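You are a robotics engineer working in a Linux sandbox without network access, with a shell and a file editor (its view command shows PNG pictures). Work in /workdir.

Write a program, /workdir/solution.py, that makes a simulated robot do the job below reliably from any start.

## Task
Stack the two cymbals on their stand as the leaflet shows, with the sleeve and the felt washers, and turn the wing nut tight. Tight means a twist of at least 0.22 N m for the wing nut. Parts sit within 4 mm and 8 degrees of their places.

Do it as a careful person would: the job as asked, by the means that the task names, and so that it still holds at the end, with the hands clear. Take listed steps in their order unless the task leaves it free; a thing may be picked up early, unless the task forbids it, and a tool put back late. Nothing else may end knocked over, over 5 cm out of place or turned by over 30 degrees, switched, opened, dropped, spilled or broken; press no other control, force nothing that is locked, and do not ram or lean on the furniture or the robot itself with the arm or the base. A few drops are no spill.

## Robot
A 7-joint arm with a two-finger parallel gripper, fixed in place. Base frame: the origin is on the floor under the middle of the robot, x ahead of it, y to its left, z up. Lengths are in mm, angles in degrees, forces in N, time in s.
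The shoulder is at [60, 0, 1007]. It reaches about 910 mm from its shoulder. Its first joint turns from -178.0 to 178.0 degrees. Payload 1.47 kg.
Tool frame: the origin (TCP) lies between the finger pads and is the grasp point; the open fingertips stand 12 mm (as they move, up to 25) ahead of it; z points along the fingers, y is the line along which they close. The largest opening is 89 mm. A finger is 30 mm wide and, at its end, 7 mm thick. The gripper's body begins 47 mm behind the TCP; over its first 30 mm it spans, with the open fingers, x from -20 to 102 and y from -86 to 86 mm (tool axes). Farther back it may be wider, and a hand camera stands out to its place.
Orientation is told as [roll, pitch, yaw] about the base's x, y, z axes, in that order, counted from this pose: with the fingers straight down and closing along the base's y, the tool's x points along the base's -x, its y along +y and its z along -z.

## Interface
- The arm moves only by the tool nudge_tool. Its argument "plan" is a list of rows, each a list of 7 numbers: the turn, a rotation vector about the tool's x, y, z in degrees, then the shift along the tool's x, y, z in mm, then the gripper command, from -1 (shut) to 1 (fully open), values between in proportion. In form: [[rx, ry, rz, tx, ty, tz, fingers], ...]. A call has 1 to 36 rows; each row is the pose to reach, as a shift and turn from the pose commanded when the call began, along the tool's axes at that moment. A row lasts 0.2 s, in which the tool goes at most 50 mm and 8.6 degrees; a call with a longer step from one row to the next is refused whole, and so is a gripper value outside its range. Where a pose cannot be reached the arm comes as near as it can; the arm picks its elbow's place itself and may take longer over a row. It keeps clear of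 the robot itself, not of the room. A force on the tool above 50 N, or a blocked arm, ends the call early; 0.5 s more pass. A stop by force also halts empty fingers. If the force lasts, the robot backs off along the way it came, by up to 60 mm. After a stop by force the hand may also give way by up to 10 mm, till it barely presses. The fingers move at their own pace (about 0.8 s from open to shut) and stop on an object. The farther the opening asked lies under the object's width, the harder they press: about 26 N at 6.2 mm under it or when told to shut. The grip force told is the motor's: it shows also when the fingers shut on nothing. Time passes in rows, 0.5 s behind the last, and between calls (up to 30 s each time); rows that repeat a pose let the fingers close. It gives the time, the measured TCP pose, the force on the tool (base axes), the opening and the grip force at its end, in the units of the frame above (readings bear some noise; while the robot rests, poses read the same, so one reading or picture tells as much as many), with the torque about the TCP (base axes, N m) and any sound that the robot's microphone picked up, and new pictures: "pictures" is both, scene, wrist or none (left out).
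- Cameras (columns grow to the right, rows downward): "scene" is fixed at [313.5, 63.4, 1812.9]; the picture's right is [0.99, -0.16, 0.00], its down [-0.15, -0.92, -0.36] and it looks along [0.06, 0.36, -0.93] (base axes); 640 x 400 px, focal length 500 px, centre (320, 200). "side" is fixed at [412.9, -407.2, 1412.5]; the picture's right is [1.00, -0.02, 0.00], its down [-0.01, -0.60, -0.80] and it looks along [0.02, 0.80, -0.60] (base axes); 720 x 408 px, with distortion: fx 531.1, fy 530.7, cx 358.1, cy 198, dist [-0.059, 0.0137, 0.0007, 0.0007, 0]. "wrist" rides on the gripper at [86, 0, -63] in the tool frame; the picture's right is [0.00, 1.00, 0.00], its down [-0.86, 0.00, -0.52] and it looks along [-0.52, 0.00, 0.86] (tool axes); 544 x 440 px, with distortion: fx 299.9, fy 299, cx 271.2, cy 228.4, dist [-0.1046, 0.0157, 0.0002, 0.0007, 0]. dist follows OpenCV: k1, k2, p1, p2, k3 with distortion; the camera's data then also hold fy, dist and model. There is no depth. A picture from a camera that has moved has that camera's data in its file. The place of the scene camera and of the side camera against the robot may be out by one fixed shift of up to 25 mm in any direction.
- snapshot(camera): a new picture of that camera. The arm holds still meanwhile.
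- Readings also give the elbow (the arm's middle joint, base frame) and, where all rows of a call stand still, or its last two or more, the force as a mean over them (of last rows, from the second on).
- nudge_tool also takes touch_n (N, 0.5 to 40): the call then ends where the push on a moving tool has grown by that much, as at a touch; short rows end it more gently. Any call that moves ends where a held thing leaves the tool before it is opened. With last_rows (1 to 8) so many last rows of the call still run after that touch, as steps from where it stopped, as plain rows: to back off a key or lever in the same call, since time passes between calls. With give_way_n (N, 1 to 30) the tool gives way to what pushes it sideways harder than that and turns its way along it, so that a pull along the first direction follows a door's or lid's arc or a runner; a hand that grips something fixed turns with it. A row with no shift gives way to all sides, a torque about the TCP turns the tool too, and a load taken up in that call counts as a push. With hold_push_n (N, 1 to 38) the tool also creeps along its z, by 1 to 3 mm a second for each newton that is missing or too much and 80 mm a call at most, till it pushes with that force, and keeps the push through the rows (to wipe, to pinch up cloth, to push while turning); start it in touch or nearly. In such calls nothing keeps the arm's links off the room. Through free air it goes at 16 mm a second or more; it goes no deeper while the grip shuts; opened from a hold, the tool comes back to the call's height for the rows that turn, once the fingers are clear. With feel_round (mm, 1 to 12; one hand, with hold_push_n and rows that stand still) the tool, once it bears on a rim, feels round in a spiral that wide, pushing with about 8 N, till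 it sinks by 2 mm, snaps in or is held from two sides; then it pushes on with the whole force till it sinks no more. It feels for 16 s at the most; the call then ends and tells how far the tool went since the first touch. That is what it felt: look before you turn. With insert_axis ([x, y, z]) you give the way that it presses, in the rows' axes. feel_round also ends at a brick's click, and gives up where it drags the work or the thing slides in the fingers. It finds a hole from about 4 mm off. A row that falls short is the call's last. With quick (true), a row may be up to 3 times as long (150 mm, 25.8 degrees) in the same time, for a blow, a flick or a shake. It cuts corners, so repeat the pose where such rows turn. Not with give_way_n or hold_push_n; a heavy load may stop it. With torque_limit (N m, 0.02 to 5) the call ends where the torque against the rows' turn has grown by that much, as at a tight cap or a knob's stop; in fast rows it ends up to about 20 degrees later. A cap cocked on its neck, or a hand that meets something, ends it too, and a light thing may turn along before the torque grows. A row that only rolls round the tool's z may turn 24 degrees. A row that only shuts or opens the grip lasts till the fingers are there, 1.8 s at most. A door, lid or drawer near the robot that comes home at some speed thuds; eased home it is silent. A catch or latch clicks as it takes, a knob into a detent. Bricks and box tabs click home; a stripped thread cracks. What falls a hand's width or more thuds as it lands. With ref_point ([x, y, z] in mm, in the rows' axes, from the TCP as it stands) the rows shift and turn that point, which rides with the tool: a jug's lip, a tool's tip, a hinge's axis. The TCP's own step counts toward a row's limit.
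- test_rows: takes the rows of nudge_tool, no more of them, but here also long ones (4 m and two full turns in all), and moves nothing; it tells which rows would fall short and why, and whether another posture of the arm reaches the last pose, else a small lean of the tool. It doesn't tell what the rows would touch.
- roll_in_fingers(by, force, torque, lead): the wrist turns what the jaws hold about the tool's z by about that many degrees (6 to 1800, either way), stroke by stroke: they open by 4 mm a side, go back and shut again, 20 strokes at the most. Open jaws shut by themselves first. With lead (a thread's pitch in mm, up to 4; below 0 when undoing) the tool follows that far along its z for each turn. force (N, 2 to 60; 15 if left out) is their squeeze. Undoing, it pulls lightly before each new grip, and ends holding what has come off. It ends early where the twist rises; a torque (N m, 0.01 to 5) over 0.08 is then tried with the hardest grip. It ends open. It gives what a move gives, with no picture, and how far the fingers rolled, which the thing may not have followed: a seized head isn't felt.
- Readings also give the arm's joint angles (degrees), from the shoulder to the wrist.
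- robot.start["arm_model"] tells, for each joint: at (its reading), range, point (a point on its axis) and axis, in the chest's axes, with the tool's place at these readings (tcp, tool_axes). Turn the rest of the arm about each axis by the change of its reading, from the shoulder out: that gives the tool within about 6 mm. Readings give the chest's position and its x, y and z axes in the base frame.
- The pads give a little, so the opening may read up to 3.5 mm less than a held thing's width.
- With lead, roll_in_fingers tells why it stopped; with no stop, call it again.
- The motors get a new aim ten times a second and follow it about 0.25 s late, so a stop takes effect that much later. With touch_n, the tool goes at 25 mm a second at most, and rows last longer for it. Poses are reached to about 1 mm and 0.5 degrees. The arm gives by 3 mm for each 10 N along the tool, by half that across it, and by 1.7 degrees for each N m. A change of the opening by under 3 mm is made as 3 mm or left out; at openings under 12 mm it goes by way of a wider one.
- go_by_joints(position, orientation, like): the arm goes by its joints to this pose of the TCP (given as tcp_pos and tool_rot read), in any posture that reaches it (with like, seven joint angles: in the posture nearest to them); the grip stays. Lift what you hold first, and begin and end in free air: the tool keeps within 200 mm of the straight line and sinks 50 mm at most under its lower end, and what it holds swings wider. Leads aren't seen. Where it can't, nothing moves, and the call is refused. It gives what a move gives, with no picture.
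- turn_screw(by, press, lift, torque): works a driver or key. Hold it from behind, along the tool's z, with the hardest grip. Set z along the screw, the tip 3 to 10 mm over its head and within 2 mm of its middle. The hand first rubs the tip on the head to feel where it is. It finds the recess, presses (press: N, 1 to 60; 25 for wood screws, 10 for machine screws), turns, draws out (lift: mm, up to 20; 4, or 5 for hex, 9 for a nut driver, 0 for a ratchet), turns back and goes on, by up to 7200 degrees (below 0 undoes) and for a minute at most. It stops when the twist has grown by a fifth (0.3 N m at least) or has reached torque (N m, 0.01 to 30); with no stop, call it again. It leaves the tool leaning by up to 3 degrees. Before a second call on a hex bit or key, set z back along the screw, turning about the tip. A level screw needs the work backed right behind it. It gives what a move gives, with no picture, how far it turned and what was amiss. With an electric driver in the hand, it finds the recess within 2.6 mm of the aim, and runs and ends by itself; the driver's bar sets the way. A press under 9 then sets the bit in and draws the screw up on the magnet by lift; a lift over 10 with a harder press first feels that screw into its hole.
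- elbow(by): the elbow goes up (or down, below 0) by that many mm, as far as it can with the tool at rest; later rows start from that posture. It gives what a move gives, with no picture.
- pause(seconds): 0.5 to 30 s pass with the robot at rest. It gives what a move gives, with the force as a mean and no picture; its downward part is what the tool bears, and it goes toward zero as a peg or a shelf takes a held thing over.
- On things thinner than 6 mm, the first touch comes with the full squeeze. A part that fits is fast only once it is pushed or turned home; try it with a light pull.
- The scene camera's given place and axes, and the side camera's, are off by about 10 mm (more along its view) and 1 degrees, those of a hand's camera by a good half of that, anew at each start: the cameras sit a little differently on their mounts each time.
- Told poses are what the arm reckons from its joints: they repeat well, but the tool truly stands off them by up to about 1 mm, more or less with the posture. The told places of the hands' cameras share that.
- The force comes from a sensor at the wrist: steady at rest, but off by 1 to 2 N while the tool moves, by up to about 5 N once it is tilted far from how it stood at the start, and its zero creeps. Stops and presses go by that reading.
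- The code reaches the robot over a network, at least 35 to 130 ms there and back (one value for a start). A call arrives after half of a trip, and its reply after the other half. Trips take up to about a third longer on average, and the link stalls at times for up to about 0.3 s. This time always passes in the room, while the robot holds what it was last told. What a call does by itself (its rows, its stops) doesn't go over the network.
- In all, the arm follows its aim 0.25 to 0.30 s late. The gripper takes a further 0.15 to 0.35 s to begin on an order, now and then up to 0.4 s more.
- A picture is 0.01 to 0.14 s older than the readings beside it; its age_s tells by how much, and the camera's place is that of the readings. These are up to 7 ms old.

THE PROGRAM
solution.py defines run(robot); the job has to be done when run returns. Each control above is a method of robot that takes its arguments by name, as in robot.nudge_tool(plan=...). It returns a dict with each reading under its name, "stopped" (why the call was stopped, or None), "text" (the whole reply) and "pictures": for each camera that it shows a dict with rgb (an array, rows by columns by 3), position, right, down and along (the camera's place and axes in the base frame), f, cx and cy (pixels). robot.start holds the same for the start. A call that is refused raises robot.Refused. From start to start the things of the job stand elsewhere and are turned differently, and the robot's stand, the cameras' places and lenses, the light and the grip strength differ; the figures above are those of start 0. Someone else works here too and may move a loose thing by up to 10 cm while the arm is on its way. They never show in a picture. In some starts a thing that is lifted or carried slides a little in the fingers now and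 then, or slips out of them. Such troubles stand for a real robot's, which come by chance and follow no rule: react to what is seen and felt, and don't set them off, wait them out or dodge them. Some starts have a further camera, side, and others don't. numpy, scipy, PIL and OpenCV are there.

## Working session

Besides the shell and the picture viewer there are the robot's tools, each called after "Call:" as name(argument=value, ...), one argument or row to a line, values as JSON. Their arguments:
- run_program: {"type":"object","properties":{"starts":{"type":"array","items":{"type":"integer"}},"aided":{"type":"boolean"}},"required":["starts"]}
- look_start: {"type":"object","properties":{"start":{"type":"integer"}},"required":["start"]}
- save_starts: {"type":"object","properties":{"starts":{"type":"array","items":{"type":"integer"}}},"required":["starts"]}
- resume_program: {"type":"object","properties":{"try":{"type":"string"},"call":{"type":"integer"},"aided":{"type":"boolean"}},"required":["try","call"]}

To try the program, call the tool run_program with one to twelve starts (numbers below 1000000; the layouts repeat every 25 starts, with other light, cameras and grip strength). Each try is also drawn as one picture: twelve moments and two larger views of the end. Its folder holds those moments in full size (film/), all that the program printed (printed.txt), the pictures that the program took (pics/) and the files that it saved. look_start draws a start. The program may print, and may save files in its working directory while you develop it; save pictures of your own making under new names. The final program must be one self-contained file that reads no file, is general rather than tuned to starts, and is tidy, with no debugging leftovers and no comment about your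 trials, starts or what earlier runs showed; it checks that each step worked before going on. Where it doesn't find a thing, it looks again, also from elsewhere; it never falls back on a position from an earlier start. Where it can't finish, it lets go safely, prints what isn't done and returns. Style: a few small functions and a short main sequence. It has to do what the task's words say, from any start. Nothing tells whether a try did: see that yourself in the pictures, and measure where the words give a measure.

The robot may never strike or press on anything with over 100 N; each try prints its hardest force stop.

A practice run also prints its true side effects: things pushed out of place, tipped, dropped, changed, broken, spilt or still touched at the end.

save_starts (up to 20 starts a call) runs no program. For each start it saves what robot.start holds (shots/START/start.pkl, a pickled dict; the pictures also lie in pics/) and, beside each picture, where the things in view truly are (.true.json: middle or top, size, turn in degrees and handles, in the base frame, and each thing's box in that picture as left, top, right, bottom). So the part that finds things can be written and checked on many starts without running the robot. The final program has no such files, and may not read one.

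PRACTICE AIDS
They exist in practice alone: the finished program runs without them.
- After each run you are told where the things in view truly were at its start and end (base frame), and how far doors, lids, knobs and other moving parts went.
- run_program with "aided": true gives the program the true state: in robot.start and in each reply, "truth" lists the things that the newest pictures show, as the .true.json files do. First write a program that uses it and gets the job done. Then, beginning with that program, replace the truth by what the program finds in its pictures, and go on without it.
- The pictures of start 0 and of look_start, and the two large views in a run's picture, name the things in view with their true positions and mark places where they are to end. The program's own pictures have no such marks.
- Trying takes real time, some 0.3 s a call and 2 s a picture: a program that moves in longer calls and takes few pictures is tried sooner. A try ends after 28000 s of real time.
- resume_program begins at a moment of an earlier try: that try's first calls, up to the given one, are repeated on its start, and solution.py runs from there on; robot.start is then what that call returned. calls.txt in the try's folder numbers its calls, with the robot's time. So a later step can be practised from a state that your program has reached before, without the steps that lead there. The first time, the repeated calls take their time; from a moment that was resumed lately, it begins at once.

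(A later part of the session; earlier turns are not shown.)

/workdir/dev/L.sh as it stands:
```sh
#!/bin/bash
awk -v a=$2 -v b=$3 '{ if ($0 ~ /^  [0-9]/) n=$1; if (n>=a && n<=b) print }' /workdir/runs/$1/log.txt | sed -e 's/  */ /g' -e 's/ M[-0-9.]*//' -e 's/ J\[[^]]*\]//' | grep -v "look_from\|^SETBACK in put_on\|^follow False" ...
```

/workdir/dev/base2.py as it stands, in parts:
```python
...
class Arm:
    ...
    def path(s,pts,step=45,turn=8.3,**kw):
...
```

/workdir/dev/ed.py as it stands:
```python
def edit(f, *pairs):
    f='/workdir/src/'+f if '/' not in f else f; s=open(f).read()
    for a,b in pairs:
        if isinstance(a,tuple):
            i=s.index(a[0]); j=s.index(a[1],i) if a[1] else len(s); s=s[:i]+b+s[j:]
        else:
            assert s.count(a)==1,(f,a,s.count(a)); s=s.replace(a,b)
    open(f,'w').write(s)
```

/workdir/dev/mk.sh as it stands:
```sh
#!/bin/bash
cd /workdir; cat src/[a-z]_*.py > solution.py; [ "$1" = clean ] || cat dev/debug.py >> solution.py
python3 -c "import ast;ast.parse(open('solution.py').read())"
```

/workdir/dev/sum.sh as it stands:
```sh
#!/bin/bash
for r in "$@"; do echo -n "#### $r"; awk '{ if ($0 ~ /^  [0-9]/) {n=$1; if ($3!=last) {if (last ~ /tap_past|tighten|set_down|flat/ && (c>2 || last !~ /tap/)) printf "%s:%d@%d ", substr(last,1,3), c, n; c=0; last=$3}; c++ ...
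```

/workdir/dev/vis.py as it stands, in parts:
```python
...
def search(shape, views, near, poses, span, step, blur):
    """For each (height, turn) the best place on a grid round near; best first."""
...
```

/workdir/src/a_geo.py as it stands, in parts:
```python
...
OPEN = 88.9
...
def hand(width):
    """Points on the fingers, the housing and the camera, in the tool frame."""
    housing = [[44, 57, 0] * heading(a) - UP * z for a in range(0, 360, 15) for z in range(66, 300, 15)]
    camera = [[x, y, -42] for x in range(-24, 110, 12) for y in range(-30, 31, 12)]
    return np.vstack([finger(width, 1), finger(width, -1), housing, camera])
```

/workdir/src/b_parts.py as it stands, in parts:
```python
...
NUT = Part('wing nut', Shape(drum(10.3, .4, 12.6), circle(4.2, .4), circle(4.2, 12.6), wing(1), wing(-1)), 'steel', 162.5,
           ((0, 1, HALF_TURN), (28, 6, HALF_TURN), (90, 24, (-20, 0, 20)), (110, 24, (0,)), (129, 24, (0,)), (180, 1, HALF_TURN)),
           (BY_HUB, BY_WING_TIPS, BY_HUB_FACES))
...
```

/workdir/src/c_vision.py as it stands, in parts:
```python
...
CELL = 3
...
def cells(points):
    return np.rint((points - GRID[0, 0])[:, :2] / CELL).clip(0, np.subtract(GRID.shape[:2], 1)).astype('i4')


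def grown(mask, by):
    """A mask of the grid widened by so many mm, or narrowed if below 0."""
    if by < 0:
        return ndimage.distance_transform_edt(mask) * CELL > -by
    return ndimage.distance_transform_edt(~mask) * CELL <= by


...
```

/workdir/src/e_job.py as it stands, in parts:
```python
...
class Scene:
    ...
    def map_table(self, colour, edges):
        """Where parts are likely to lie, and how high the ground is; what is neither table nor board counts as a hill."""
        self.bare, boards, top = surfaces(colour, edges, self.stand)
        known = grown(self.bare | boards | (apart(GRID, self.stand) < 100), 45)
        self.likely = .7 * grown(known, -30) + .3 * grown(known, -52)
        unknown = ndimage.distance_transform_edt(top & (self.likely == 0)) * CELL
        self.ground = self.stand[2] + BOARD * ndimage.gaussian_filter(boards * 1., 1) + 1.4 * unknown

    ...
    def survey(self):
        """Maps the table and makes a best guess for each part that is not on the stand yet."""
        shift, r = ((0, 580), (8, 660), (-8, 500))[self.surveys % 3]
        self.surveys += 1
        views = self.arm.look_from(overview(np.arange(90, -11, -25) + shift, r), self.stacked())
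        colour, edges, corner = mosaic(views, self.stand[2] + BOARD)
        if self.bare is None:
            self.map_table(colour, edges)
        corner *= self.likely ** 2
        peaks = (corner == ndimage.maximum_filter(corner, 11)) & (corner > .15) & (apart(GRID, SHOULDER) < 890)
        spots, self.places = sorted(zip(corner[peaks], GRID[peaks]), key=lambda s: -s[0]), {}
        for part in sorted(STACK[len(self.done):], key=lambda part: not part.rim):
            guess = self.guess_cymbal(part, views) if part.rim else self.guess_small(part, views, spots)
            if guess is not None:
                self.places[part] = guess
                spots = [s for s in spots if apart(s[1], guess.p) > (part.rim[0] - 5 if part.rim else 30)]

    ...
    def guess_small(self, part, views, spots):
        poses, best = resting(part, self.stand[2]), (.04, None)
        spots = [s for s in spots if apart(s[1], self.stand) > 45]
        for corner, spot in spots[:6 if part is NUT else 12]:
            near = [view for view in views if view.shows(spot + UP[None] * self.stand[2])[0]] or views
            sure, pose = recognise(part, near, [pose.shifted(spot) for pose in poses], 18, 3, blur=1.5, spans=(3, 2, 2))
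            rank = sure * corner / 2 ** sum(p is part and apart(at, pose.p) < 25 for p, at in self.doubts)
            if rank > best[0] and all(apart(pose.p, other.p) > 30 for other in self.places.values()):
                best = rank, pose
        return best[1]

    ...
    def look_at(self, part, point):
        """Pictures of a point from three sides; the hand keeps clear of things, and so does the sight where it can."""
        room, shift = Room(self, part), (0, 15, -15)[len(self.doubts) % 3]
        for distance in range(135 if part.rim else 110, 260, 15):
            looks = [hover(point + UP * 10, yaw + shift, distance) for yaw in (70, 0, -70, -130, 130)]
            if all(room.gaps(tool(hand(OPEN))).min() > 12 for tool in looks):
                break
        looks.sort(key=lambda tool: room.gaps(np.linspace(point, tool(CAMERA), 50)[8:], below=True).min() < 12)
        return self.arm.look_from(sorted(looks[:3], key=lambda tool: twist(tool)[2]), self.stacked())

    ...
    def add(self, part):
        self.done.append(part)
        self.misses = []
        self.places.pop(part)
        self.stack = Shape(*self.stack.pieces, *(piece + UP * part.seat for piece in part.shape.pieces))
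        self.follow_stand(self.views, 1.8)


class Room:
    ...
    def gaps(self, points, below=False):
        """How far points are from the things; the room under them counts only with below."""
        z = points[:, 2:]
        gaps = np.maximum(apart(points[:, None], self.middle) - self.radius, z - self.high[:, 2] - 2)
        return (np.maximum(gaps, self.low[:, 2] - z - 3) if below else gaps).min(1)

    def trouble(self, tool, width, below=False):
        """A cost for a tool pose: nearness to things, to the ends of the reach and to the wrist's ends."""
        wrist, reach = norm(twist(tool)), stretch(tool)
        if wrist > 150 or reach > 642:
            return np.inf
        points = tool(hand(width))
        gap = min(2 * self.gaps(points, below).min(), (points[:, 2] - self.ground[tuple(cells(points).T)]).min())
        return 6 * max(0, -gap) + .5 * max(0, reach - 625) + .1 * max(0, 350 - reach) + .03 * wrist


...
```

View /workdir/dev/v.png

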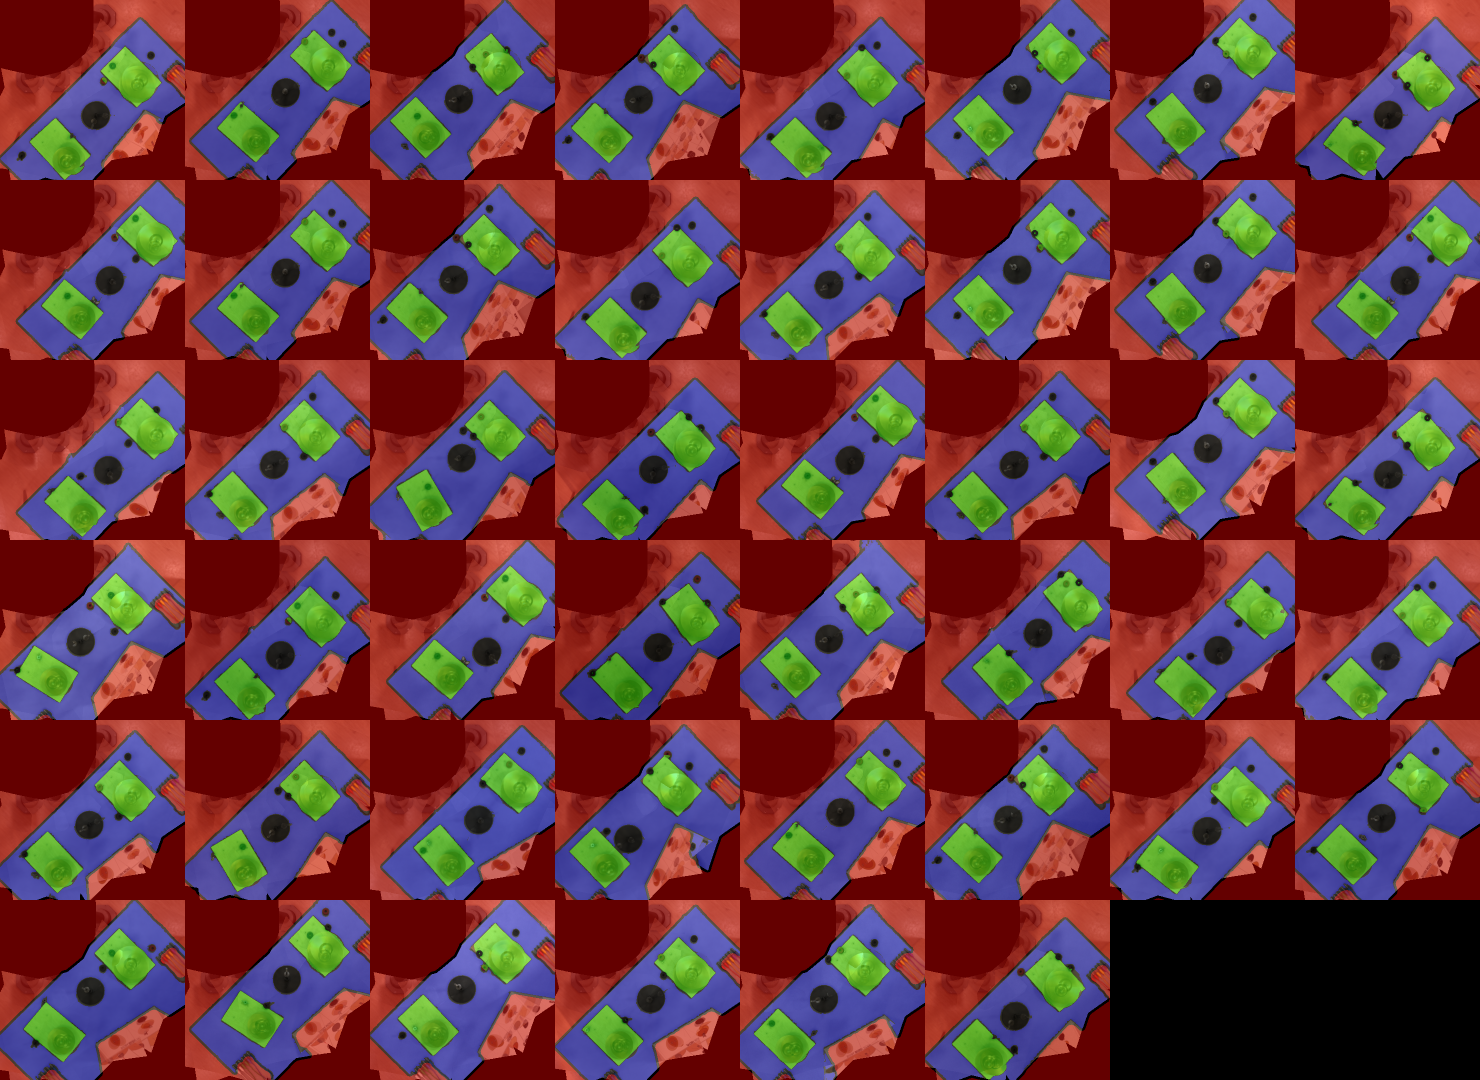

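```bash
cd /workdir && cat > /tmp/e.py <<'E'
import sys; sys.path.insert(0,'/workdir/dev')
from ed import edit
edit('e_job.py',
("""        self.likely = .7 * grown(known, -30) + .3 * grown(known, -52)
        unknown = ndimage.distance_transform_edt(top & (self.likely == 0)) * CELL
""","""        self.likely = np.select([grown(known, -52), grown(known, -30), grown(known, 25) & top], [1, .7, .35])
        unknown = ndimage.distance_transform_edt(top & (self.likely < .5)) * CELL
"""),
("""        corner *= self.likely ** 2
""","""        corner *= self.likely ** (6 / (3 + len(self.doubts)))
"""),
("""\"\"\"Maps the table and makes a best guess for each part that is not on the stand yet.\"\"\"""",
 """\"\"\"Maps the table and makes a best guess for each part not yet on the stand; wrong guesses widen the search.\"\"\""""),
("spots[:6 if part is NUT else 12]","spots[:(6 if part is NUT else 12) + len(self.doubts)]"),
("""        self.misses = []
        self.places.pop""","""        self.misses, self.doubts = [], []
        self.places.pop"""),
("""            if all(room.gaps(tool(hand(OPEN))).min() > 12 for tool in looks):
""","""            if all(room.clearance(tool(hand(OPEN))) > 24 for tool in looks):
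"""),
("""    def trouble(self""","""    def clearance(self, points, below=False):
        return min(2 * self.gaps(points, below).min(), (points[:, 2] - self.ground[tuple(cells(points).T)]).min())

    def trouble(self"""),
("""        points = tool(hand(width))
        gap = min(2 * self.gaps(points, below).min(), (points[:, 2] - self.ground[tuple(cells(points).T)]).min())
""","""        gap = self.clearance(tool(hand(width)), below)
"""))
E
python3 /tmp/e.py; dev/mk.sh; dev/L.sh 033_start210 166 183 170; dev/L.sh 029_start222 220 256 170
```

```text
recognise 0.80 [318. 347.9 749.6] tilt 1.9
located first black felt [317.8 347.9 748.7] err [ 0.8 -1.1 -0.3] tilt 0.0/0 roll -0
way width 38 off axis 0
 169 334s pick_small [317.6 347.7 845.1] tw[ 0 0 -6] F[0.3, -0.1, -0.1] w47.7/0.0 | [317.0, 349.0, 755.0] t0 hand [ 1. -1.2 90.1]
 170 335s pick_small [318.8 348.3 824.6] tw[ 0 0 -5] F[0.3, -0.2, -0.1] w47.7/0.2 | [317.0, 349.0, 755.0] t0 hand [-0.3 -1.5 69.6]
 171 340s pick_small [317. 347.6 775.7] tw[ 0 0 -6] F[0.2, -0.2, -0.2] w47.7/0.0 | [312.0, 442.0, 755.0] t0 hand [ 78.6 -52.4 20.9]
 172 341s pick_small [317. 347.6 775.7] tw[ 0 0 -6] F[0.3, 0.1, -0.1] w29.4/0.1 | [312.0, 442.0, 755.0] t0 hand [ 78.6 -52.4 20.9]
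 173 342s pick_small [317. 347.6 775.8] tw[ 0 0 -6] F[0.3, 0.0, 0.0] w29.4/0.2 | [312.0, 442.0, 755.0] t0 hand [ 78.6 -52.4 21. ]
 174 344s pick_small [317. 347.6 775.8] tw[ 0 0 -6] F[0.3, -0.1, -0.1] w47.7/0.0 | [312.0, 442.0, 755.0] t0 hand [ 78.6 -52.4 21. ]
 175 345s pick_small [318.3 347.4 844.6] tw[ 0 0 -6] F[-0.1, -0.7, -0.4] w47.7/0.1 | [312.0, 442.0, 755.0] t0 hand [ 78.4 -53.7 89.3]
 176 347s attempt [318.1 348. 874.7] tw[ 0 0 -6] F[0.1, -0.4, -0.4] w47.7/0.0 | [312.0, 442.0, 755.0] t0 hand [ 78.1 -53.2 119.4]
 177 348s attempt [318.1 348.1 874.7] tw[ 0 0 -6] F[0.1, -0.4, -0.4] w47.7/0.2 | [312.0, 442.0, 755.0] t0 hand [ 77.8 -53.2 119.6]
== first black felt
recognise 0.00 [331. 335.3 765.6] tilt 91.6
SETBACK in locate the first black felt was not where it was expected

recognise 0.79 [351.4 316.6 740.3] tilt 1.1
located second black felt [351.3 316.5 739.6] err [-0.7 -0.5 -0.4] tilt 0.0/0 roll 0
way width 38 off axis 0
 222 423s pick_small [350.6 316.6 836.7] tw[ 0 0 -57] F[0.1, 0.2, 0.0] w46.5/0.0 | [352.0, 317.0, 746.0] t0 hand [ 0. 1.5 90.7]
 223 424s pick_small [351.9 316.7 815.3] tw[ 0 0 -57] F[0.0, -0.2, -0.2] w46.5/0.0 | [366.0, 294.0, 746.0] t1 hand [-25.5 8. 69.3]
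 224 428s pick_small [350.1 316.6 766.2] tw[ 0 0 -57] F[0.2, -0.2, -0.2] w46.5/0.1 | [397.0, 239.0, 746.0] t0 hand [-86.9 26. 20.2]
 225 430s pick_small [350.1 316.6 766.2] tw[ 0 0 -57] F[0.0, -0.3, -0.2] w28.3/0.0 | [397.0, 239.0, 746.0] t0 hand [-86.9 26. 20.2]
 226 431s pick_small [350.1 316.6 766.3] tw[ 0 0 -57] F[0.0, -0.3, -0.3] w28.3/0.1 | [397.0, 239.0, 746.0] t0 hand [-86.9 26. 20.3]
 227 432s pick_small [350.1 316.6 766.3] tw[ 0 0 -57] F[0.1, -0.3, -0.2] w46.5/0.0 | [397.0, 239.0, 746.0] t0 hand [-86.9 26. 20.3]
 228 434s pick_small [352.1 316.7 836.1] tw[ 0 0 -57] F[0.2, 0.2, 0.0] w46.5/0.0 | [397.0, 239.0, 746.0] t0 hand [-86.5 23.9 90.1]
 229 436s attempt [351.7 316.3 866.2] tw[ 0 0 -57] F[-0.2, -0.4, -0.2] w46.5/0.2 | [397.0, 239.0, 746.0] t0 hand [-86.2 24.3 120.2]
 230 437s attempt [351.7 316.3 866. ] tw[ 0 0 -57] F[0.0, -0.4, -0.3] w46.5/0.2 | [397.0, 239.0, 746.0] t0 hand [-86.2 24.5 120. ]
== second black felt
recognise 0.00 [344.9 331.2 757.6] tilt 87.4
SETBACK in locate the second black felt was not where it was expected
 237 448s attempt [351.4 316.6 889.9] tw[ 0 0 70] F[0.1, -0.1, -0.1] w88.8/0.0 
 238 449s attempt [351.4 316.6 889.8] tw[ 0 0 70] F[0.2, -0.1, -0.1] w88.8/0.0 
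== second black felt
survey wing nu[743. -72. 742.]
recognise 0.00 [584.2 307.9 888.7] tilt 2.4
SETBACK in locate the second black felt was not where it was expected
 255 482s attempt [588.7 283.6 986.3] tw[ 16 -14 77] F[0.3, -0.1, -0.1] w88.8/0.1 
 256 483s attempt [588.6 283.7 986. ] tw[ 16 -14 77] F[0.5, 0.0, -0.3] w88.8/0.1 
== second black felt
```

Call:
run_program(
  starts=[225,226,227,228,229,230,231,232,233,234,235,236],
  aided=true,
)

```text
start 225: the program ran to its end; ended at 904 s after 430 calls; force stops 0; side effects: none; picture: runs/034_start225/film.png
truly, at the start (base frame, mm): cymbal stand middle [528.0, 413.0, 823.0], turned -41.0 degrees; cymbal sleeve middle [711.0, 77.0, 771.0], turned 22.0 degrees; red felt washer middle [197.0, 593.0, 755.0], turned 12.0 degrees; large cymbal middle [337.0, 641.0, 800.0], turned -42.0 degrees; black felt washer middle [114.0, 669.0, 746.0], turned 46.0 degrees; small cymbal middle [783.0, 238.0, 801.0], turned -49.0 degrees; black felt washer middle [309.0, 438.0, 752.0], turned -60.0 degrees; wing nut middle [665.0, 113.0, 761.0], turned 20.0 degrees; felt board middle [307.0, 608.0, 779.0], turned -42.0 degrees
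truly, at the end (base frame, mm): cymbal stand middle [528.0, 412.0, 823.0], turned -42.0 degrees; cymbal sleeve middle [528.0, 412.0, 867.0], turned 55.0 degrees; red felt washer middle [528.0, 413.0, 861.0], turned -4.0 degrees; large cymbal middle [528.0, 412.0, 857.0], turned -51.0 degrees; black felt washer middle [527.0, 412.0, 888.0], turned -1.0 degrees; small cymbal middle [528.0, 411.0, 872.0], turned -11.0 degrees; black felt washer middle [528.0, 412.0, 874.0], turned -129.0 degrees; wing nut middle [528.0, 412.0, 905.0], turned 180.0 degrees; cymbal board middle [741.0, 202.0, 779.0], turned -49.0 degrees; cymbal leaflet middle [794.0, 634.0, 873.0], turned -59.0 degrees; felt board middle [307.0, 608.0, 779.0], turned -42.0 degrees
sleeve: the sleeve was not where it was expected
red felt: the arm did not arrive (stopped in row 2: the held thing left the tool; the commanded pose is now the measured one)

start 226: the program ran to its end; ended at 844 s after 418 calls; force stops 0; side effects: none; picture: runs/034_start226/film.png
truly, at the start (base frame, mm): cymbal stand middle [457.0, 346.0, 823.0], turned -32.0 degrees; cymbal sleeve middle [537.0, 15.0, 762.0], turned 131.0 degrees; red felt washer middle [251.0, 457.0, 754.0], turned -137.0 degrees; large cymbal middle [247.0, 609.0, 800.0], turned -44.0 degrees; black felt washer middle [173.0, 395.0, 753.0], turned -164.0 degrees; small cymbal middle [709.0, 190.0, 801.0], turned -49.0 degrees; black felt washer middle [28.0, 616.0, 746.0], turned -6.0 degrees; wing nut middle [771.0, 92.0, 756.0], turned 128.0 degrees; felt board middle [216.0, 577.0, 779.0], turned -44.0 degrees; cymbal leaflet middle [671.0, 630.0, 873.0], turned -40.0 degrees; cymbal board middle [667.0, 153.0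, 779.0], turned -49.0 degrees
truly, at the end (base frame, mm): cymbal stand middle [456.0, 347.0, 823.0], turned -32.0 degrees; cymbal sleeve middle [456.0, 346.0, 867.0], turned 176.0 degrees; red felt washer middle [457.0, 347.0, 861.0], turned 142.0 degrees; large cymbal middle [456.0, 346.0, 857.0], turned -45.0 degrees; black felt washer middle [457.0, 346.0, 874.0], turned 176.0 degrees; small cymbal middle [456.0, 346.0, 872.0], turned 5.0 degrees; black felt washer middle [456.0, 346.0, 888.0], turned -55.0 degrees; wing nut middle [456.0, 347.0, 905.0], turned 34.0 degrees; cymbal board middle [667.0, 154.0, 779.0], turned -49.0 degrees; cymbal leaflet middle [671.0, 630.0, 873.0], turned -40.0 degrees; felt board middle [216.0, 577.0, 779.0], turned -43.0 degrees

start 227: the program ran to its end; ended at 833 s after 394 calls; force stops 0; side effects: none; picture: runs/034_start227/film.png
truly, at the start (base frame, mm): cymbal stand middle [616.0, 321.0, 823.0], turned -65.0 degrees; cymbal sleeve middle [662.0, 123.0, 768.0], turned -32.0 degrees; red felt washer middle [375.0, 362.0, 752.0], turned -131.0 degrees; large cymbal middle [442.0, 571.0, 800.0], turned -50.0 degrees; black felt washer middle [276.0, 552.0, 755.0], turned -21.0 degrees; small cymbal middle [838.0, 159.0, 801.0], turned -38.0 degrees; black felt washer middle [437.0, 433.0, 755.0], turned 85.0 degrees; wing nut middle [790.0, -31.0, 761.0], turned 121.0 degrees; felt board middle [407.0, 542.0, 779.0], turned -50.0 degrees
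truly, at the end (base frame, mm): cymbal stand middle [571.0, 273.0, 823.0], turned -66.0 degrees; cymbal sleeve middle [571.0, 273.0, 867.0], turned -18.0 degrees; red felt washer middle [570.0, 273.0, 861.0], turned 133.0 degrees; large cymbal middle [571.0, 273.0, 857.0], turned -64.0 degrees; black felt washer middle [571.0, 273.0, 874.0], turned -60.0 degrees; small cymbal middle [571.0, 273.0, 872.0], turned -8.0 degrees; black felt washer middle [571.0, 273.0, 888.0], turned 70.0 degrees; wing nut middle [571.0, 273.0, 905.0], turned 178.0 degrees; cymbal board middle [804.0, 116.0, 779.0], turned -38.0 degrees; felt board middle [407.0, 542.0, 779.0], turned -50.0 degrees

start 228: the program ran to its end; ended at 853 s after 385 calls; force stops 0; side effects: none; picture: runs/034_start228/film.png
truly, at the start (base frame, mm): cymbal stand middle [540.0, 243.0, 823.0], turned -33.0 degrees; cymbal sleeve middle [706.0, -140.0, 768.0], turned 108.0 degrees; red felt washer middle [323.0, 300.0, 746.0], turned -11.0 degrees; large cymbal middle [344.0, 521.0, 800.0], turned -45.0 degrees; black felt washer middle [262.0, 427.0, 755.0], turned 36.0 degrees; small cymbal middle [763.0, 86.0, 801.0], turned -32.0 degrees; black felt washer middle [479.0, 447.0, 746.0], turned 36.0 degrees; wing nut middle [632.0, -4.0, 761.0], turned 8.0 degrees; felt board middle [312.0, 489.0, 779.0], turned -45.0 degrees; red synth plug middle [328.0, 690.0, 747.0], turned -45.0 degrees
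truly, at the end (base frame, mm): cymbal stand middle [540.0, 243.0, 823.0], turned -33.0 degrees; cymbal sleeve middle [540.0, 243.0, 867.0], turned 140.0 degrees; red felt washer middle [540.0, 243.0, 861.0], turned -19.0 degrees; large cymbal middle [540.0, 242.0, 857.0], turned -70.0 degrees; black felt washer middle [539.0, 243.0, 888.0], turned -6.0 degrees; small cymbal middle [540.0, 243.0, 872.0], turned 18.0 degrees; black felt washer middle [540.0, 244.0, 874.0], turned 18.0 degrees; wing nut middle [540.0, 243.0, 905.0], turned 36.0 degrees; cymbal board middle [733.0, 40.0, 779.0], turned -32.0 degrees; cymbal leaflet middle [763.0, 504.0, 873.0], turned -35.0 degrees; felt board middle [312.0, 489.0, 779.0], turned -45.0 degrees
wing nut: the fingers did not get the wing nut

start 229: the program ran to its end; ended at 762 s after 363 calls; force stops 0; side effects: none; picture: runs/034_start229/film.png
truly, at the start (base frame, mm): cymbal stand middle [553.0, 239.0, 823.0], turned -29.0 degrees; cymbal sleeve middle [596.0, 67.0, 762.0], turned 88.0 degrees; red felt washer middle [135.0, 433.0, 751.0], turned -98.0 degrees; large cymbal middle [354.0, 488.0, 800.0], turned -43.0 degrees; black felt washer middle [204.0, 563.0, 746.0], turned -39.0 degrees; small cymbal middle [794.0, 64.0, 801.0], turned -46.0 degrees; black felt washer middle [240.0, 332.0, 755.0], turned -81.0 degrees; wing nut middle [679.0, -13.0, 761.0], turned -71.0 degrees; felt board middle [324.0, 455.0, 779.0], turned -43.0 degrees; red synth plug middle [328.0, 690.0, 747.0], turned -45.0 degrees; red synth plug middle [311.0, 708.0, 747.0], turned -45.0 degrees; yellow synth plug middle [296.0, 723.0, 747.0], turned -45.0 degrees; yellow synth plug middle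 [278.0, 740.0, 747.0], turned -45.0 degrees; purple synth plug middle [263.0, 755.0, 747.0], turned -45.0 degrees; purple synth plug middle [245.0, 773.0, 747.0], turned -45.0 degrees
truly, at the end (base frame, mm): cymbal stand middle [553.0, 239.0, 823.0], turned -29.0 degrees; cymbal sleeve middle [553.0, 239.0, 867.0], turned 100.0 degrees; red felt washer middle [553.0, 238.0, 861.0], turned 155.0 degrees; large cymbal middle [553.0, 239.0, 857.0], turned -62.0 degrees; black felt washer middle [553.0, 239.0, 874.0], turned -87.0 degrees; small cymbal middle [552.0, 238.0, 872.0], turned 4.0 degrees; black felt washer middle [553.0, 239.0, 888.0], turned -114.0 degrees; wing nut middle [553.0, 239.0, 905.0], turned -170.0 degrees; cymbal board middle [755.0, 25.0, 779.0], turned -46.0 degrees; cymbal leaflet middle [780.0, 475.0, 873.0], turned -26.0 degrees; felt board middle [324.0, 455.0, 779.0], turned -43.0 degrees

start 230: the program ran to its end; ended at 880 s after 431 calls; force stops 0; side effects: none; picture: runs/034_start230/film.png
truly, at the start (base frame, mm): cymbal stand middle [620.0, 334.0, 823.0], turned -34.0 degrees; cymbal sleeve middle [863.0, -110.0, 762.0], turned 69.0 degrees; red felt washer middle [414.0, 380.0, 746.0], turned -161.0 degrees; large cymbal middle [420.0, 576.0, 800.0], turned -45.0 degrees; black felt washer middle [260.0, 666.0, 746.0], turned -164.0 degrees; small cymbal middle [862.0, 156.0, 801.0], turned -47.0 degrees; black felt washer middle [323.0, 435.0, 755.0], turned -150.0 degrees; wing nut middle [746.0, 183.0, 761.0], turned -75.0 degrees
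truly, at the end (base frame, mm): cymbal stand middle [620.0, 334.0, 823.0], turned -34.0 degrees; cymbal sleeve middle [621.0, 335.0, 867.0], turned 106.0 degrees; red felt washer middle [621.0, 334.0, 861.0], turned 103.0 degrees; large cymbal middle [621.0, 335.0, 857.0], turned -59.0 degrees; black felt washer middle [620.0, 335.0, 888.0], turned 150.0 degrees; small cymbal middle [620.0, 334.0, 872.0], turned -14.0 degrees; black felt washer middle [621.0, 335.0, 874.0], turned 151.0 degrees; wing nut middle [620.0, 334.0, 905.0], turned 180.0 degrees; cymbal leaflet middle [813.0, 573.0, 873.0], turned -40.0 degrees; cymbal board middle [821.0, 119.0, 779.0], turned -47.0 degrees; felt board middle [389.0, 545.0, 779.0], turned -45.0 degrees
first black felt: the fingers did not get the first black felt
first black felt: the fingers did not get the first black felt

start 231: the program ran to its end; ended at 950 s after 455 calls; force stops 0; side effects: none; picture: runs/034_start231/film.png
truly, at the start (base frame, mm): cymbal stand middle [530.0, 418.0, 823.0], turned -33.0 degrees; cymbal sleeve middle [623.0, 162.0, 771.0], turned 20.0 degrees; red felt washer middle [271.0, 446.0, 746.0], turned 27.0 degrees; large cymbal middle [294.0, 672.0, 800.0], turned -43.0 degrees; black felt washer middle [158.0, 570.0, 755.0], turned 113.0 degrees; small cymbal middle [739.0, 235.0, 801.0], turned -41.0 degrees; black felt washer middle [400.0, 575.0, 746.0], turned 112.0 degrees; wing nut middle [651.0, 329.0, 750.0], turned -136.0 degrees; felt board middle [263.0, 639.0, 779.0], turned -43.0 degrees
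truly, at the end (base frame, mm): cymbal stand middle [543.0, 455.0, 823.0], turned -35.0 degrees; cymbal sleeve middle [543.0, 454.0, 867.0], turned 55.0 degrees; red felt washer middle [544.0, 455.0, 861.0], turned 28.0 degrees; large cymbal middle [544.0, 454.0, 857.0], turned -55.0 degrees; black felt washer middle [543.0, 455.0, 874.0], turned 57.0 degrees; small cymbal middle [544.0, 453.0, 872.0], turned -2.0 degrees; black felt washer middle [544.0, 455.0, 888.0], turned 45.0 degrees; wing nut middle [543.0, 455.0, 905.0], turned -1.0 degrees; cymbal leaflet middle [721.0, 689.0, 873.0], turned -34.0 degrees; cymbal board middle [703.0, 193.0, 779.0], turned -41.0 degrees; felt board middle [263.0, 639.0, 779.0], turned -43.0 degrees
first black felt: the fingers did not get the first black felt

start 232: the program ran to its end; ended at 840 s after 406 calls; force stops 0; side effects: none; picture: runs/034_start232/film.png
truly, at the start (base frame, mm): cymbal stand middle [482.0, 362.0, 823.0], turned -32.0 degrees; cymbal sleeve middle [620.0, 52.0, 771.0], turned -177.0 degrees; red felt washer middle [179.0, 478.0, 755.0], turned -105.0 degrees; large cymbal middle [322.0, 606.0, 800.0], turned -43.0 degrees; black felt washer middle [190.0, 704.0, 746.0], turned -42.0 degrees; small cymbal middle [756.0, 180.0, 801.0], turned -41.0 degrees; black felt washer middle [122.0, 639.0, 746.0], turned 170.0 degrees; wing nut middle [564.0, 99.0, 761.0], turned 144.0 degrees; felt board middle [292.0, 573.0, 779.0], turned -43.0 degrees
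truly, at the end (base frame, mm): cymbal stand middle [482.0, 362.0, 823.0], turned -32.0 degrees; cymbal sleeve middle [482.0, 361.0, 867.0], turned -135.0 degrees; red felt washer middle [482.0, 362.0, 861.0], turned -105.0 degrees; large cymbal middle [482.0, 362.0, 857.0], turned -54.0 degrees; black felt washer middle [482.0, 362.0, 874.0], turned -64.0 degrees; small cymbal middle [482.0, 361.0, 872.0], turned 14.0 degrees; black felt washer middle [482.0, 361.0, 888.0], turned 124.0 degrees; wing nut middle [482.0, 362.0, 905.0], turned 38.0 degrees; cymbal leaflet middle [736.0, 603.0, 873.0], turned -37.0 degrees; cymbal board middle [720.0, 139.0, 779.0], turned -41.0 degrees; felt board middle [292.0, 573.0, 779.0], turned -43.0 degrees
red felt: the fingers did not get the red felt

start 233: the program ran to its end; ended at 1007 s after 468 calls; force stops 0; side effects: none; picture: runs/034_start233/film.png
truly, at the start (base frame, mm): cymbal stand middle [571.0, 379.0, 823.0], turned -57.0 degrees; cymbal sleeve middle [722.0, -19.0, 768.0], turned 15.0 degrees; red felt washer middle [162.0, 612.0, 746.0], turned -28.0 degrees; large cymbal middle [412.0, 597.0, 800.0], turned -53.0 degrees; black felt washer middle [308.0, 669.0, 751.0], turned 106.0 degrees; small cymbal middle [826.0, 194.0, 801.0], turned -47.0 degrees; black felt washer middle [300.0, 405.0, 753.0], turned -40.0 degrees; wing nut middle [642.0, 87.0, 761.0], turned 164.0 degrees
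truly, at the end (base frame, mm): cymbal stand middle [571.0, 379.0, 823.0], turned -57.0 degrees; cymbal sleeve middle [570.0, 379.0, 867.0], turned 54.0 degrees; red felt washer middle [570.0, 378.0, 861.0], turned -69.0 degrees; large cymbal middle [570.0, 379.0, 857.0], turned -60.0 degrees; black felt washer middle [571.0, 379.0, 888.0], turned 61.0 degrees; small cymbal middle [571.0, 378.0, 872.0], turned -12.0 degrees; black felt washer middle [571.0, 379.0, 874.0], turned -42.0 degrees; wing nut middle [571.0, 379.0, 905.0], turned 146.0 degrees; cymbal leaflet middle [807.0, 579.0, 873.0], turned -36.0 degrees; cymbal board middle [786.0, 157.0, 779.0], turned -47.0 degrees; felt board middle [376.0, 570.0, 779.0], turned -53.0 degrees
wing nut: the arm did not arrive (stopped in row 12: the held thing left the tool; the commanded pose is now the measured one)
wing nut: the wing nut was not where it was expected
wing nut: the fingers did not get the wing nut
wing nut: the fingers did not get the wing nut

start 234: the program ran to its end; ended at 872 s after 427 calls; force stops 0; side effects: none; picture: runs/034_start234/film.png
truly, at the start (base frame, mm): cymbal stand middle [521.0, 292.0, 823.0], turned -58.0 degrees; cymbal sleeve middle [625.0, 42.0, 771.0], turned -74.0 degrees; red felt washer middle [256.0, 455.0, 755.0], turned 58.0 degrees; large cymbal middle [348.0, 534.0, 800.0], turned -50.0 degrees; black felt washer middle [230.0, 577.0, 754.0], turned -148.0 degrees; small cymbal middle [733.0, 100.0, 801.0], turned -47.0 degrees; black felt washer middle [331.0, 376.0, 754.0], turned -169.0 degrees; wing nut middle [806.0, -30.0, 752.0], turned 49.0 degrees; felt board middle [314.0, 505.0, 779.0], turned -50.0 degrees
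truly, at the end (base frame, mm): cymbal stand middle [521.0, 292.0, 823.0], turned -58.0 degrees; cymbal sleeve middle [521.0, 291.0, 867.0], turned -41.0 degrees; red felt washer middle [521.0, 291.0, 861.0], turned 46.0 degrees; large cymbal middle [521.0, 291.0, 857.0], turned -66.0 degrees; black felt washer middle [521.0, 291.0, 888.0], turned 116.0 degrees; small cymbal middle [521.0, 290.0, 872.0], turned 5.0 degrees; black felt washer middle [521.0, 291.0, 874.0], turned 97.0 degrees; wing nut middle [521.0, 292.0, 905.0], turned -8.0 degrees; cymbal board middle [693.0, 62.0, 779.0], turned -47.0 degrees; cymbal leaflet middle [748.0, 550.0, 873.0], turned -39.0 degrees; felt board middle [314.0, 505.0, 779.0], turned -50.0 degrees

start 235: the program ran to its end; ended at 915 s after 425 calls; force stops 0; side effects: none; picture: runs/034_start235/film.png
truly, at the start (base frame, mm): cymbal stand middle [525.0, 260.0, 823.0], turned -43.0 degrees; cymbal sleeve middle [770.0, -164.0, 762.0], turned -46.0 degrees; red felt washer middle [276.0, 276.0, 751.0], turned -23.0 degrees; large cymbal middle [350.0, 506.0, 800.0], turned -45.0 degrees; black felt washer middle [100.0, 473.0, 746.0], turned 146.0 degrees; small cymbal middle [762.0, 79.0, 801.0], turned -43.0 degrees; black felt washer middle [317.0, 349.0, 755.0], turned 148.0 degrees; wing nut middle [605.0, 59.0, 761.0], turned -165.0 degrees; cymbal board middle [725.0, 39.0, 779.0], turned -43.0 degrees
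truly, at the end (base frame, mm): cymbal stand middle [525.0, 260.0, 823.0], turned -43.0 degrees; cymbal sleeve middle [524.0, 259.0, 867.0], turned -11.0 degrees; red felt washer middle [525.0, 259.0, 861.0], turned -50.0 degrees; large cymbal middle [525.0, 259.0, 857.0], turned -62.0 degrees; black felt washer middle [524.0, 259.0, 888.0], turned 87.0 degrees; small cymbal middle [525.0, 259.0, 872.0], turned 8.0 degrees; black felt washer middle [525.0, 259.0, 874.0], turned 115.0 degrees; wing nut middle [525.0, 260.0, 905.0], turned 39.0 degrees; cymbal board middle [725.0, 39.0, 779.0], turned -43.0 degrees; cymbal leaflet middle [759.0, 499.0, 873.0], turned -32.0 degrees; felt board middle [318.0, 474.0, 779.0], turned -45.0 degrees
sleeve: the fingers did not get the sleeve
sleeve: the sleeve was not where it was expected

start 236: the program ran to its end; ended at 1708 s after 760 calls; force stops 0; side effects: none; picture: runs/034_start236/film.png
truly, at the start (base frame, mm): cymbal stand middle [484.0, 438.0, 823.0], turned -53.0 degrees; cymbal sleeve middle [603.0, 264.0, 768.0], turned 35.0 degrees; red felt washer middle [191.0, 604.0, 755.0], turned -144.0 degrees; large cymbal middle [326.0, 674.0, 800.0], turned -50.0 degrees; black felt washer middle [183.0, 677.0, 755.0], turned 1.0 degrees; small cymbal middle [774.0, 263.0, 801.0], turned -47.0 degrees; black felt washer middle [136.0, 574.0, 752.0], turned 15.0 degrees; wing nut middle [650.0, 129.0, 761.0], turned -114.0 degrees
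truly, at the end (base frame, mm): cymbal stand middle [484.0, 438.0, 823.0], turned -53.0 degrees; cymbal sleeve middle [484.0, 438.0, 867.0], turned 38.0 degrees; red felt washer middle [485.0, 437.0, 861.0], turned -171.0 degrees; large cymbal middle [484.0, 438.0, 858.0], turned -50.0 degrees; black felt washer middle [484.0, 437.0, 889.0], turned -52.0 degrees; small cymbal middle [484.0, 437.0, 873.0], turned 1.0 degrees; black felt washer middle [484.0, 438.0, 875.0], turned 30.0 degrees; wing nut middle [480.0, 266.0, 750.0], turned 107.0 degrees; blue synth plug middle [937.0, 223.0, 747.0], turned -45.0 degrees; blue synth plug middle [955.0, 205.0, 747.0], turned -45.0 degrees; cymbal board middle [734.0, 226.0, 779.0], turned -47.0 degrees; green synth plug middle [970.0, 190.0, 747.0], turned -45.0 degrees; green synth plug middle [987.0, 173.0, 747.0], turned -45.0 degrees; white synth plug middle [1002.0, 158.0, 747.0], turned -45.0 degrees; white synth plug middle [1020.0, 140.0, 747.0], turned -45.0 degrees; blue synth lead middle [1028.0, 296.0, 742.0]
sleeve: the sleeve was not where it was expected
sleeve: the sleeve was not where it was expected
second black felt: the arm did not arrive (stopped in row 3: the held thing left the tool; the commanded pose is now the measured one)
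wing nut: the arm did not arrive (stopped in row 8: the held thing left the tool; the commanded pose is now the measured one)
wing nut: the wing nut was not where it was expected
wing nut: the wing nut was not where it was expected
wing nut: the wing nut was not where it was expected
wing nut: the wing nut was not where it was expected
wing nut: the wing nut was not where it was expected
wing nut: the wing nut was not where it was expected
wing nut: the wing nut was not where it was expected
wing nut: the wing nut was not where it was expected
wing nut: the wing nut was not where it was expected
wing nut: the wing nut was not where it was expected
wing nut: the wing nut was not where it was expected
wing nut: the wing nut was not where it was expected
wing nut: the wing nut was not where it was expected
wing nut: the wing nut was not where it was expected
wing nut: the wing nut was not where it was expected
wing nut: the wing nut was not where it was expected
wing nut: the wing nut was not where it was expected
wing nut: the wing nut was not where it was expected
wing nut: the wing nut was not where it was expected
wing nut: the wing nut was not where it was expected
Not done: wing nut
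```

```bash
cd /workdir; dev/sum.sh 034_start236 034_start225 034_start233 | grep -v "^large\|^small\|^red\|^first" | cut -c1-800; grep "^survey\|^recog" runs/034_start236/log.txt | cut -c1-200 | awk 'NR<9 || NR>22' | head -50; grep "^survey\|^recog" runs/034_start225/log.txt | head -4 | cut -c1-200
```

```text
#### 034_start236
sleeve: r0.00 !!NOTTHERE@43 r0.28 !!NOTTHERE@61 r.76 [-1.1 0.3 20.7] tap:12@105 r.57 
second: r.79 !!SLIPOUT@273 r.79 [-1.6 0.1 21.5] r.66 
wing: r.52 [-79.7 106.5 253.3] !!SLIPOUT@324 r.13 !!NOTTHERE@331 r.51 set:5@364 r.42 set:5@383 r.47 set:5@402 r.25 !!NOTTHERE@406 r.28 !!NOTTHERE@424 r.12 !!NOTTHERE@444 r.27 !!NOTTHERE@464 r.15 !!NOTTHERE@482 r.19 !!NOTTHERE@502 r.16 !!NOTTHERE@520 r.19 !!NOTTHERE@540 r.28 !!NOTTHERE@560 r.17 !!NOTTHERE@580 r.29 !!NOTTHERE@598 r.24 !!NOTTHERE@618 r.33 !!NOTTHERE@638 r.22 !!NOTTHERE@658 r.19 !!NOTTHERE@678 r.21 !!NOTTHERE@698 r.33 !!NOTTHERE@716 r.25 !!NOTTHERE@736 r.27 !!NOTTHERE@756 
#### 034_start225
sleeve: r0.27 !!NOTTHERE@43 r.76 [ 0.3 0.3 20.4] r.58 
second: r.78 [ 0.1 -0.2 19.5] r.66 
wing: r.49 [-0.2 -0. 15.4] r.51 tig:92@422 r.50 
#### 034_start233
sleeve: r.73 [ 0.2 -0.4 19.8] r.56 
second: r.76 set:5@237 r.78 [ 0.2 0.2 19.8] r.66 
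wing: r.50 [ 11.2 -75. 259.6] !!SLIPOUT@285 r.14 !!NOTTHERE@292 r.34 !!the fingers did not get the wing nut@320 r.32 !!the fingers did not get the wing nut@335 r.36 set:6@359 r.51 [ 0.3 0.2 15.9] r.51 tig:72@460 r.48 
survey large c[326. 676. 810.] small c[775. 265. 809.] sleeve[611. 259. 747.] red fel[192. 607. 749.] first b[138. 578. 745.] second [183. 682. 748.] wing nu[652. 137. 745.]
recognise -0.00 [587.7 236.  770. ] tilt 112.6
survey large c[326. 676. 810.] small c[775. 264. 809.] sleeve[134. 576. 746.] red fel[192. 606. 746.] first b[184. 680. 749.] second [585. 341. 739.] wing nu[630. 114. 747.]
recognise -0.28 [137.  576.6 748.2] tilt 19.4
survey large c[326. 676. 809.] small c[776. 265. 808.] sleeve[585. 342. 740.] red fel[192. 607. 749.] first b[138. 577. 746.] second [184. 682. 747.] wing nu[649. 134. 745.]
recognise 0.76 [584.1 341.6 741.4] tilt 0.3
recognise 0.57 [483.6 439.3 845.7] tilt 0.2
recognise 0.85 [191.1 606.1 749.1] tilt 0.8
recognise 0.42 [519.  272.4 751.5] tilt 90.9
recognise 0.47 [473.4 287.8 756.5] tilt 127.9
recognise 0.25 [493.8 281.4 750.8] tilt 87.8
survey wing nu[496. 281. 747.]
recognise 0.28 [497.2 255.1 747.7] tilt 84.4
survey wing nu[313. 667. 747.]
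recognise 0.12 [301.9 669.3 759.7] tilt 90.3
survey wing nu[944. 207. 761.]
recognise 0.27 [960.6 222.9 749.7] tilt 88.9
survey wing nu[361. 663. 762.]
recognise 0.15 [345.4 664.2 749.3] tilt 87.6
survey wing nu[561. 189. 749.]
recognise 0.19 [562.8 185.  749.8] tilt 103.7
survey wing nu[254. 479. 744.]
recognise 0.16 [256.5 482.4 751.3] tilt 107.4
survey wing nu[297. 328. 746.]
recognise 0.19 [312.  329.  759.7] tilt 88.2
survey wing nu[276. 838. 751.]
recognise 0.28 [298.2 863.  749.9] tilt 89.4
survey wing nu[808. 454. 751.]
recognise 0.17 [781.1 463.7 748.4] tilt 79.1
survey wing nu[503. 261. 750.]
recognise 0.29 [503.8 270.8 751.4] tilt 83.5
survey wing nu[465. 655. 754.]
recognise 0.24 [468.4 678.2 756.9] tilt 97.3
survey wing nu[568. 700. 755.]
recognise 0.33 [568.9 682.5 760.4] tilt 87.1
survey wing nu[795. 394. 752.]
recognise 0.22 [801.8 383.6 752.5] tilt 87.4
survey wing nu[228. 480. 750.]
recognise 0.19 [226.5 487.4 756.8] tilt 108.3
survey wing nu[557. 220. 760.]
recognise 0.21 [558.4 193.7 754.6] tilt 75.4
survey wing nu[589. 676. 760.]
recognise 0.33 [574.4 688.8 748.9] tilt 84.2
survey wing nu[496. 761. 757.]
recognise 0.25 [506.4 746.6 755.9] tilt 83.3
survey wing nu[946. 208. 757.]
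recognise 0.27 [965.8 206.  747.3] tilt 91.2
survey large c[336. 641. 809.] small c[782. 239. 809.] sleeve[310. 437. 746.] red fel[197. 593. 748.] first b[711.  79. 749.] second [114. 670. 738.] wing nu[666. 112. 749.]
recognise -0.27 [306.9 438.  746.6] tilt 22.5
survey large c[337. 643. 809.] small c[783. 239. 808.] sleeve[711.  77. 749.] red fel[197. 594. 749.] first b[309. 440. 745.] second [115. 670. 739.] wing nu[666. 113. 748.]
recognise 0.76 [710.1  77.6 749.6] tilt 1.3
```

```bash
cd /workdir && dev/L.sh 034_start236 384 406 175; cat dev/t11.py; ls runs/034_start236/*locate.pkl | awk -F/ '{print $3}' | tr '\n' ' ' | cut -c600-1400
```

```text
 384 776s untwist [ 463.6 260. 1060.6] tw[0 0 0] F[0.1, -0.7, 0.9] w25.2/0.1 | [469.0, 294.0, 749.0] t129 hand [ 22.8 -25.8 311.6]
recognise 0.47 [473.4 287.8 756.5] tilt 127.9
located wing nut [473.4 287.8 756.4] err [0.7 2. 0.4] tilt 127.9/129 roll -0
way width 48.5 off axis 150
 391 792s pick_small [477.3 277.5 832.7] tw[ 19 -16 97] F[0.3, -0.5, 0.9] w57.7/0.1 | [469.0, 294.0, 749.0] t129 hand [14.2 1.1 84.5]
 392 793s pick_small [474.7 285.4 814.8] tw[ 19 -16 98] F[0.1, -0.6, 0.9] w57.7/0.1 | [469.0, 294.0, 749.0] t129 hand [15.2 2. 64.8]
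 393 797s pick_small [466.5 302.1 768.1] tw[ 20 -16 100] F[0.5, -0.6, 0.8] w57.7/0.0 | [469.0, 294.0, 749.0] t129 hand [15. 1.3 14.5]
 394 799s pick_small [466.5 302.1 768.3] tw[ 20 -16 100] F[0.2, -0.4, 1.1] w49.3/22.9 | [469.0, 294.0, 749.0] t129 hand [15. 1.3 14.7]
 395 801s pick_small [468.2 297.7 779.4] tw[ 20 -16 100] F[0.3, -0.6, 0.2] w49.3/22.4 | [471.0, 290.0, 760.0] t129 hand [14.9 0.8 14.9]
 396 802s pick_small [477.4 277.6 832.7] tw[ 19 -16 97] F[0.5, -0.5, 0.6] w48.6/27.4 | [480.0, 268.0, 815.0] t127 hand [15.8 1.8 12.7]
 397 810s set_down [464.8 262.6 798.4] tw[ 1 -21 3] F[0.1, -0.5, 0.4] w48.6/28.0 | [473.0, 267.0, 781.0] t128 hand [14.9 0.3 13. ]
 398 814s set_down [465.2 262.6 767.9] tw[ 1 -21 3] F[0.1, -0.7, 1.4] w48.6/27.2 TOUCH | [474.0, 266.0, 750.0] t128 hand [15.1 1.4 13.4]
 399 815s set_down [465.3 262.6 767.8] tw[ 1 -21 3] F[0.1, -0.6, 0.9] w60.5/0.0 | [480.0, 266.0, 750.0] t90 hand [19.9 4.4 11.3]
 400 816s set_down [465.3 262.6 767.9] tw[ 1 -21 3] F[0.3, -0.4, 1.2] w60.5/0.1 | [480.0, 266.0, 750.0] t90 hand [20. 4.4 11.4]
 401 817s set_down [486.3 269.1 829.1] tw[ 0 -22 2] F[-0.5, -7.6, -5.0] w59.1/0.0 | [480.0, 266.0, 750.0] t90 hand [22.5 -0.7 76.2]
== wing nut
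recognise 0.25 [493.8 281.4 750.8] tilt 87.8
SETBACK in locate the wing nut was not where it was expected

exec(open('/workdir/dev/off2.py').read())
ims=[]
for arg in sys.argv[1:]:
    run,n=arg.split(':'); fs=[f for f in sorted(glob.glob(f'/workdir/runs/{run}/*locate.pkl')) if int(os.path.basename(f)[:3])>=int(n)][:3]
    vs=[load(f,None) for f in fs]; t=tru(vs[0],'wing nut')[0]; c=np.array(t['centre'])
    t0=time.time(); s,p=recognise(NUT,vs,[q.shifted(c*[1,1,0]) for q in resting(NUT,740.3)],24,2,tries=12)
    print(arg,round(s,2),p(UP*11.5)-c,angle(p.R[:,2],UP),t['tilt'],p.R[2].round(2),[round(score(NUT.shape,[v],p),2) for v in vs],time.time()-t0)
    ims+=[draw(v,[(NUT.shape,p)],110,2.4,c) for v in vs]+[draw(vs[1],[],110,2.4,c)]
sheet(ims,4)
 279_locate.pkl 281_locate.pkl 307_locate.pkl 309_locate.pkl 311_locate.pkl 313_locate.pkl 315_locate.pkl 317_locate.pkl 328_locate.pkl 330_locate.pkl 332_locate.pkl 346_locate.pkl 348_locate.pkl 350_locate.pkl 367_locate.pkl 369_locate.pkl 371_locate.pkl 386_locate.pkl 388_locate.pkl 390_locate.pkl 403_locate.pkl 405_locate.pkl 407_locate.pkl 421_locate.pkl 423_locate.pkl 425_locate.pkl 441_locate.pkl 443_locate.pkl 445_locate.pkl 461_locate.pkl 463_locate.pkl 465_locate.pkl 479_locate.pkl 481_locate.pkl 483_locate.pkl 499_locate.pkl 501_locate.pkl 503_locate.pkl 517_locate.pkl 519_locate.pkl 521_locate.pkl 537_locate.pkl 539_locate.pkl 541_locate.pkl 557_locate.pkl 559_locate.pkl 561_locate.pkl 577_locate.pkl 579_locate.pkl 581_locate.pkl 595_locate.pkl 597_locate.pkl 599_locate.pkl 615_l
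```

```bash
cd /workdir && python3 dev/t11.py 034_start236:403 034_start236:421 034_start236:367 034_start233:305 034_start233:321
```

```text
034_start236:403 0.24 [0.6229797  8.34725904 2.95814086] 94.66024054534391 90 [-0.04  1.   -0.08] [np.float64(0.14), np.float64(0.2), np.float64(0.33)] 3.2941038608551025
034_start236:421 0.28 [ 1.40885029  8.62885502 -2.81619427] 109.95110434085923 90 [-0.05  0.94 -0.34] [np.float64(0.31), np.float64(0.2), np.float64(0.24)] 3.3641085624694824
034_start236:367 0.41 [-0.14008856  1.52881238  0.19998402] 90.62187785782358 90 [-0.3   0.95 -0.01] [np.float64(0.43), np.float64(0.41), np.float64(0.22)] 3.451220750808716
034_start233:305 0.29 [ 6.1724267  -7.20678944 -0.20219515] 75.73181326067133 90 [-0.21  0.95  0.25] [np.float64(0.01), np.float64(0.38), np.float64(0.14)] 2.8033041954040527
034_start233:321 0.26 [ 6.6839592  -5.20325588 -1.84984772] 81.29813759209082 90 [-0.21  0.97  0.15] [np.float64(0.18), np.float64(0.27), np.float64(0.24)] 4.262479305267334
```

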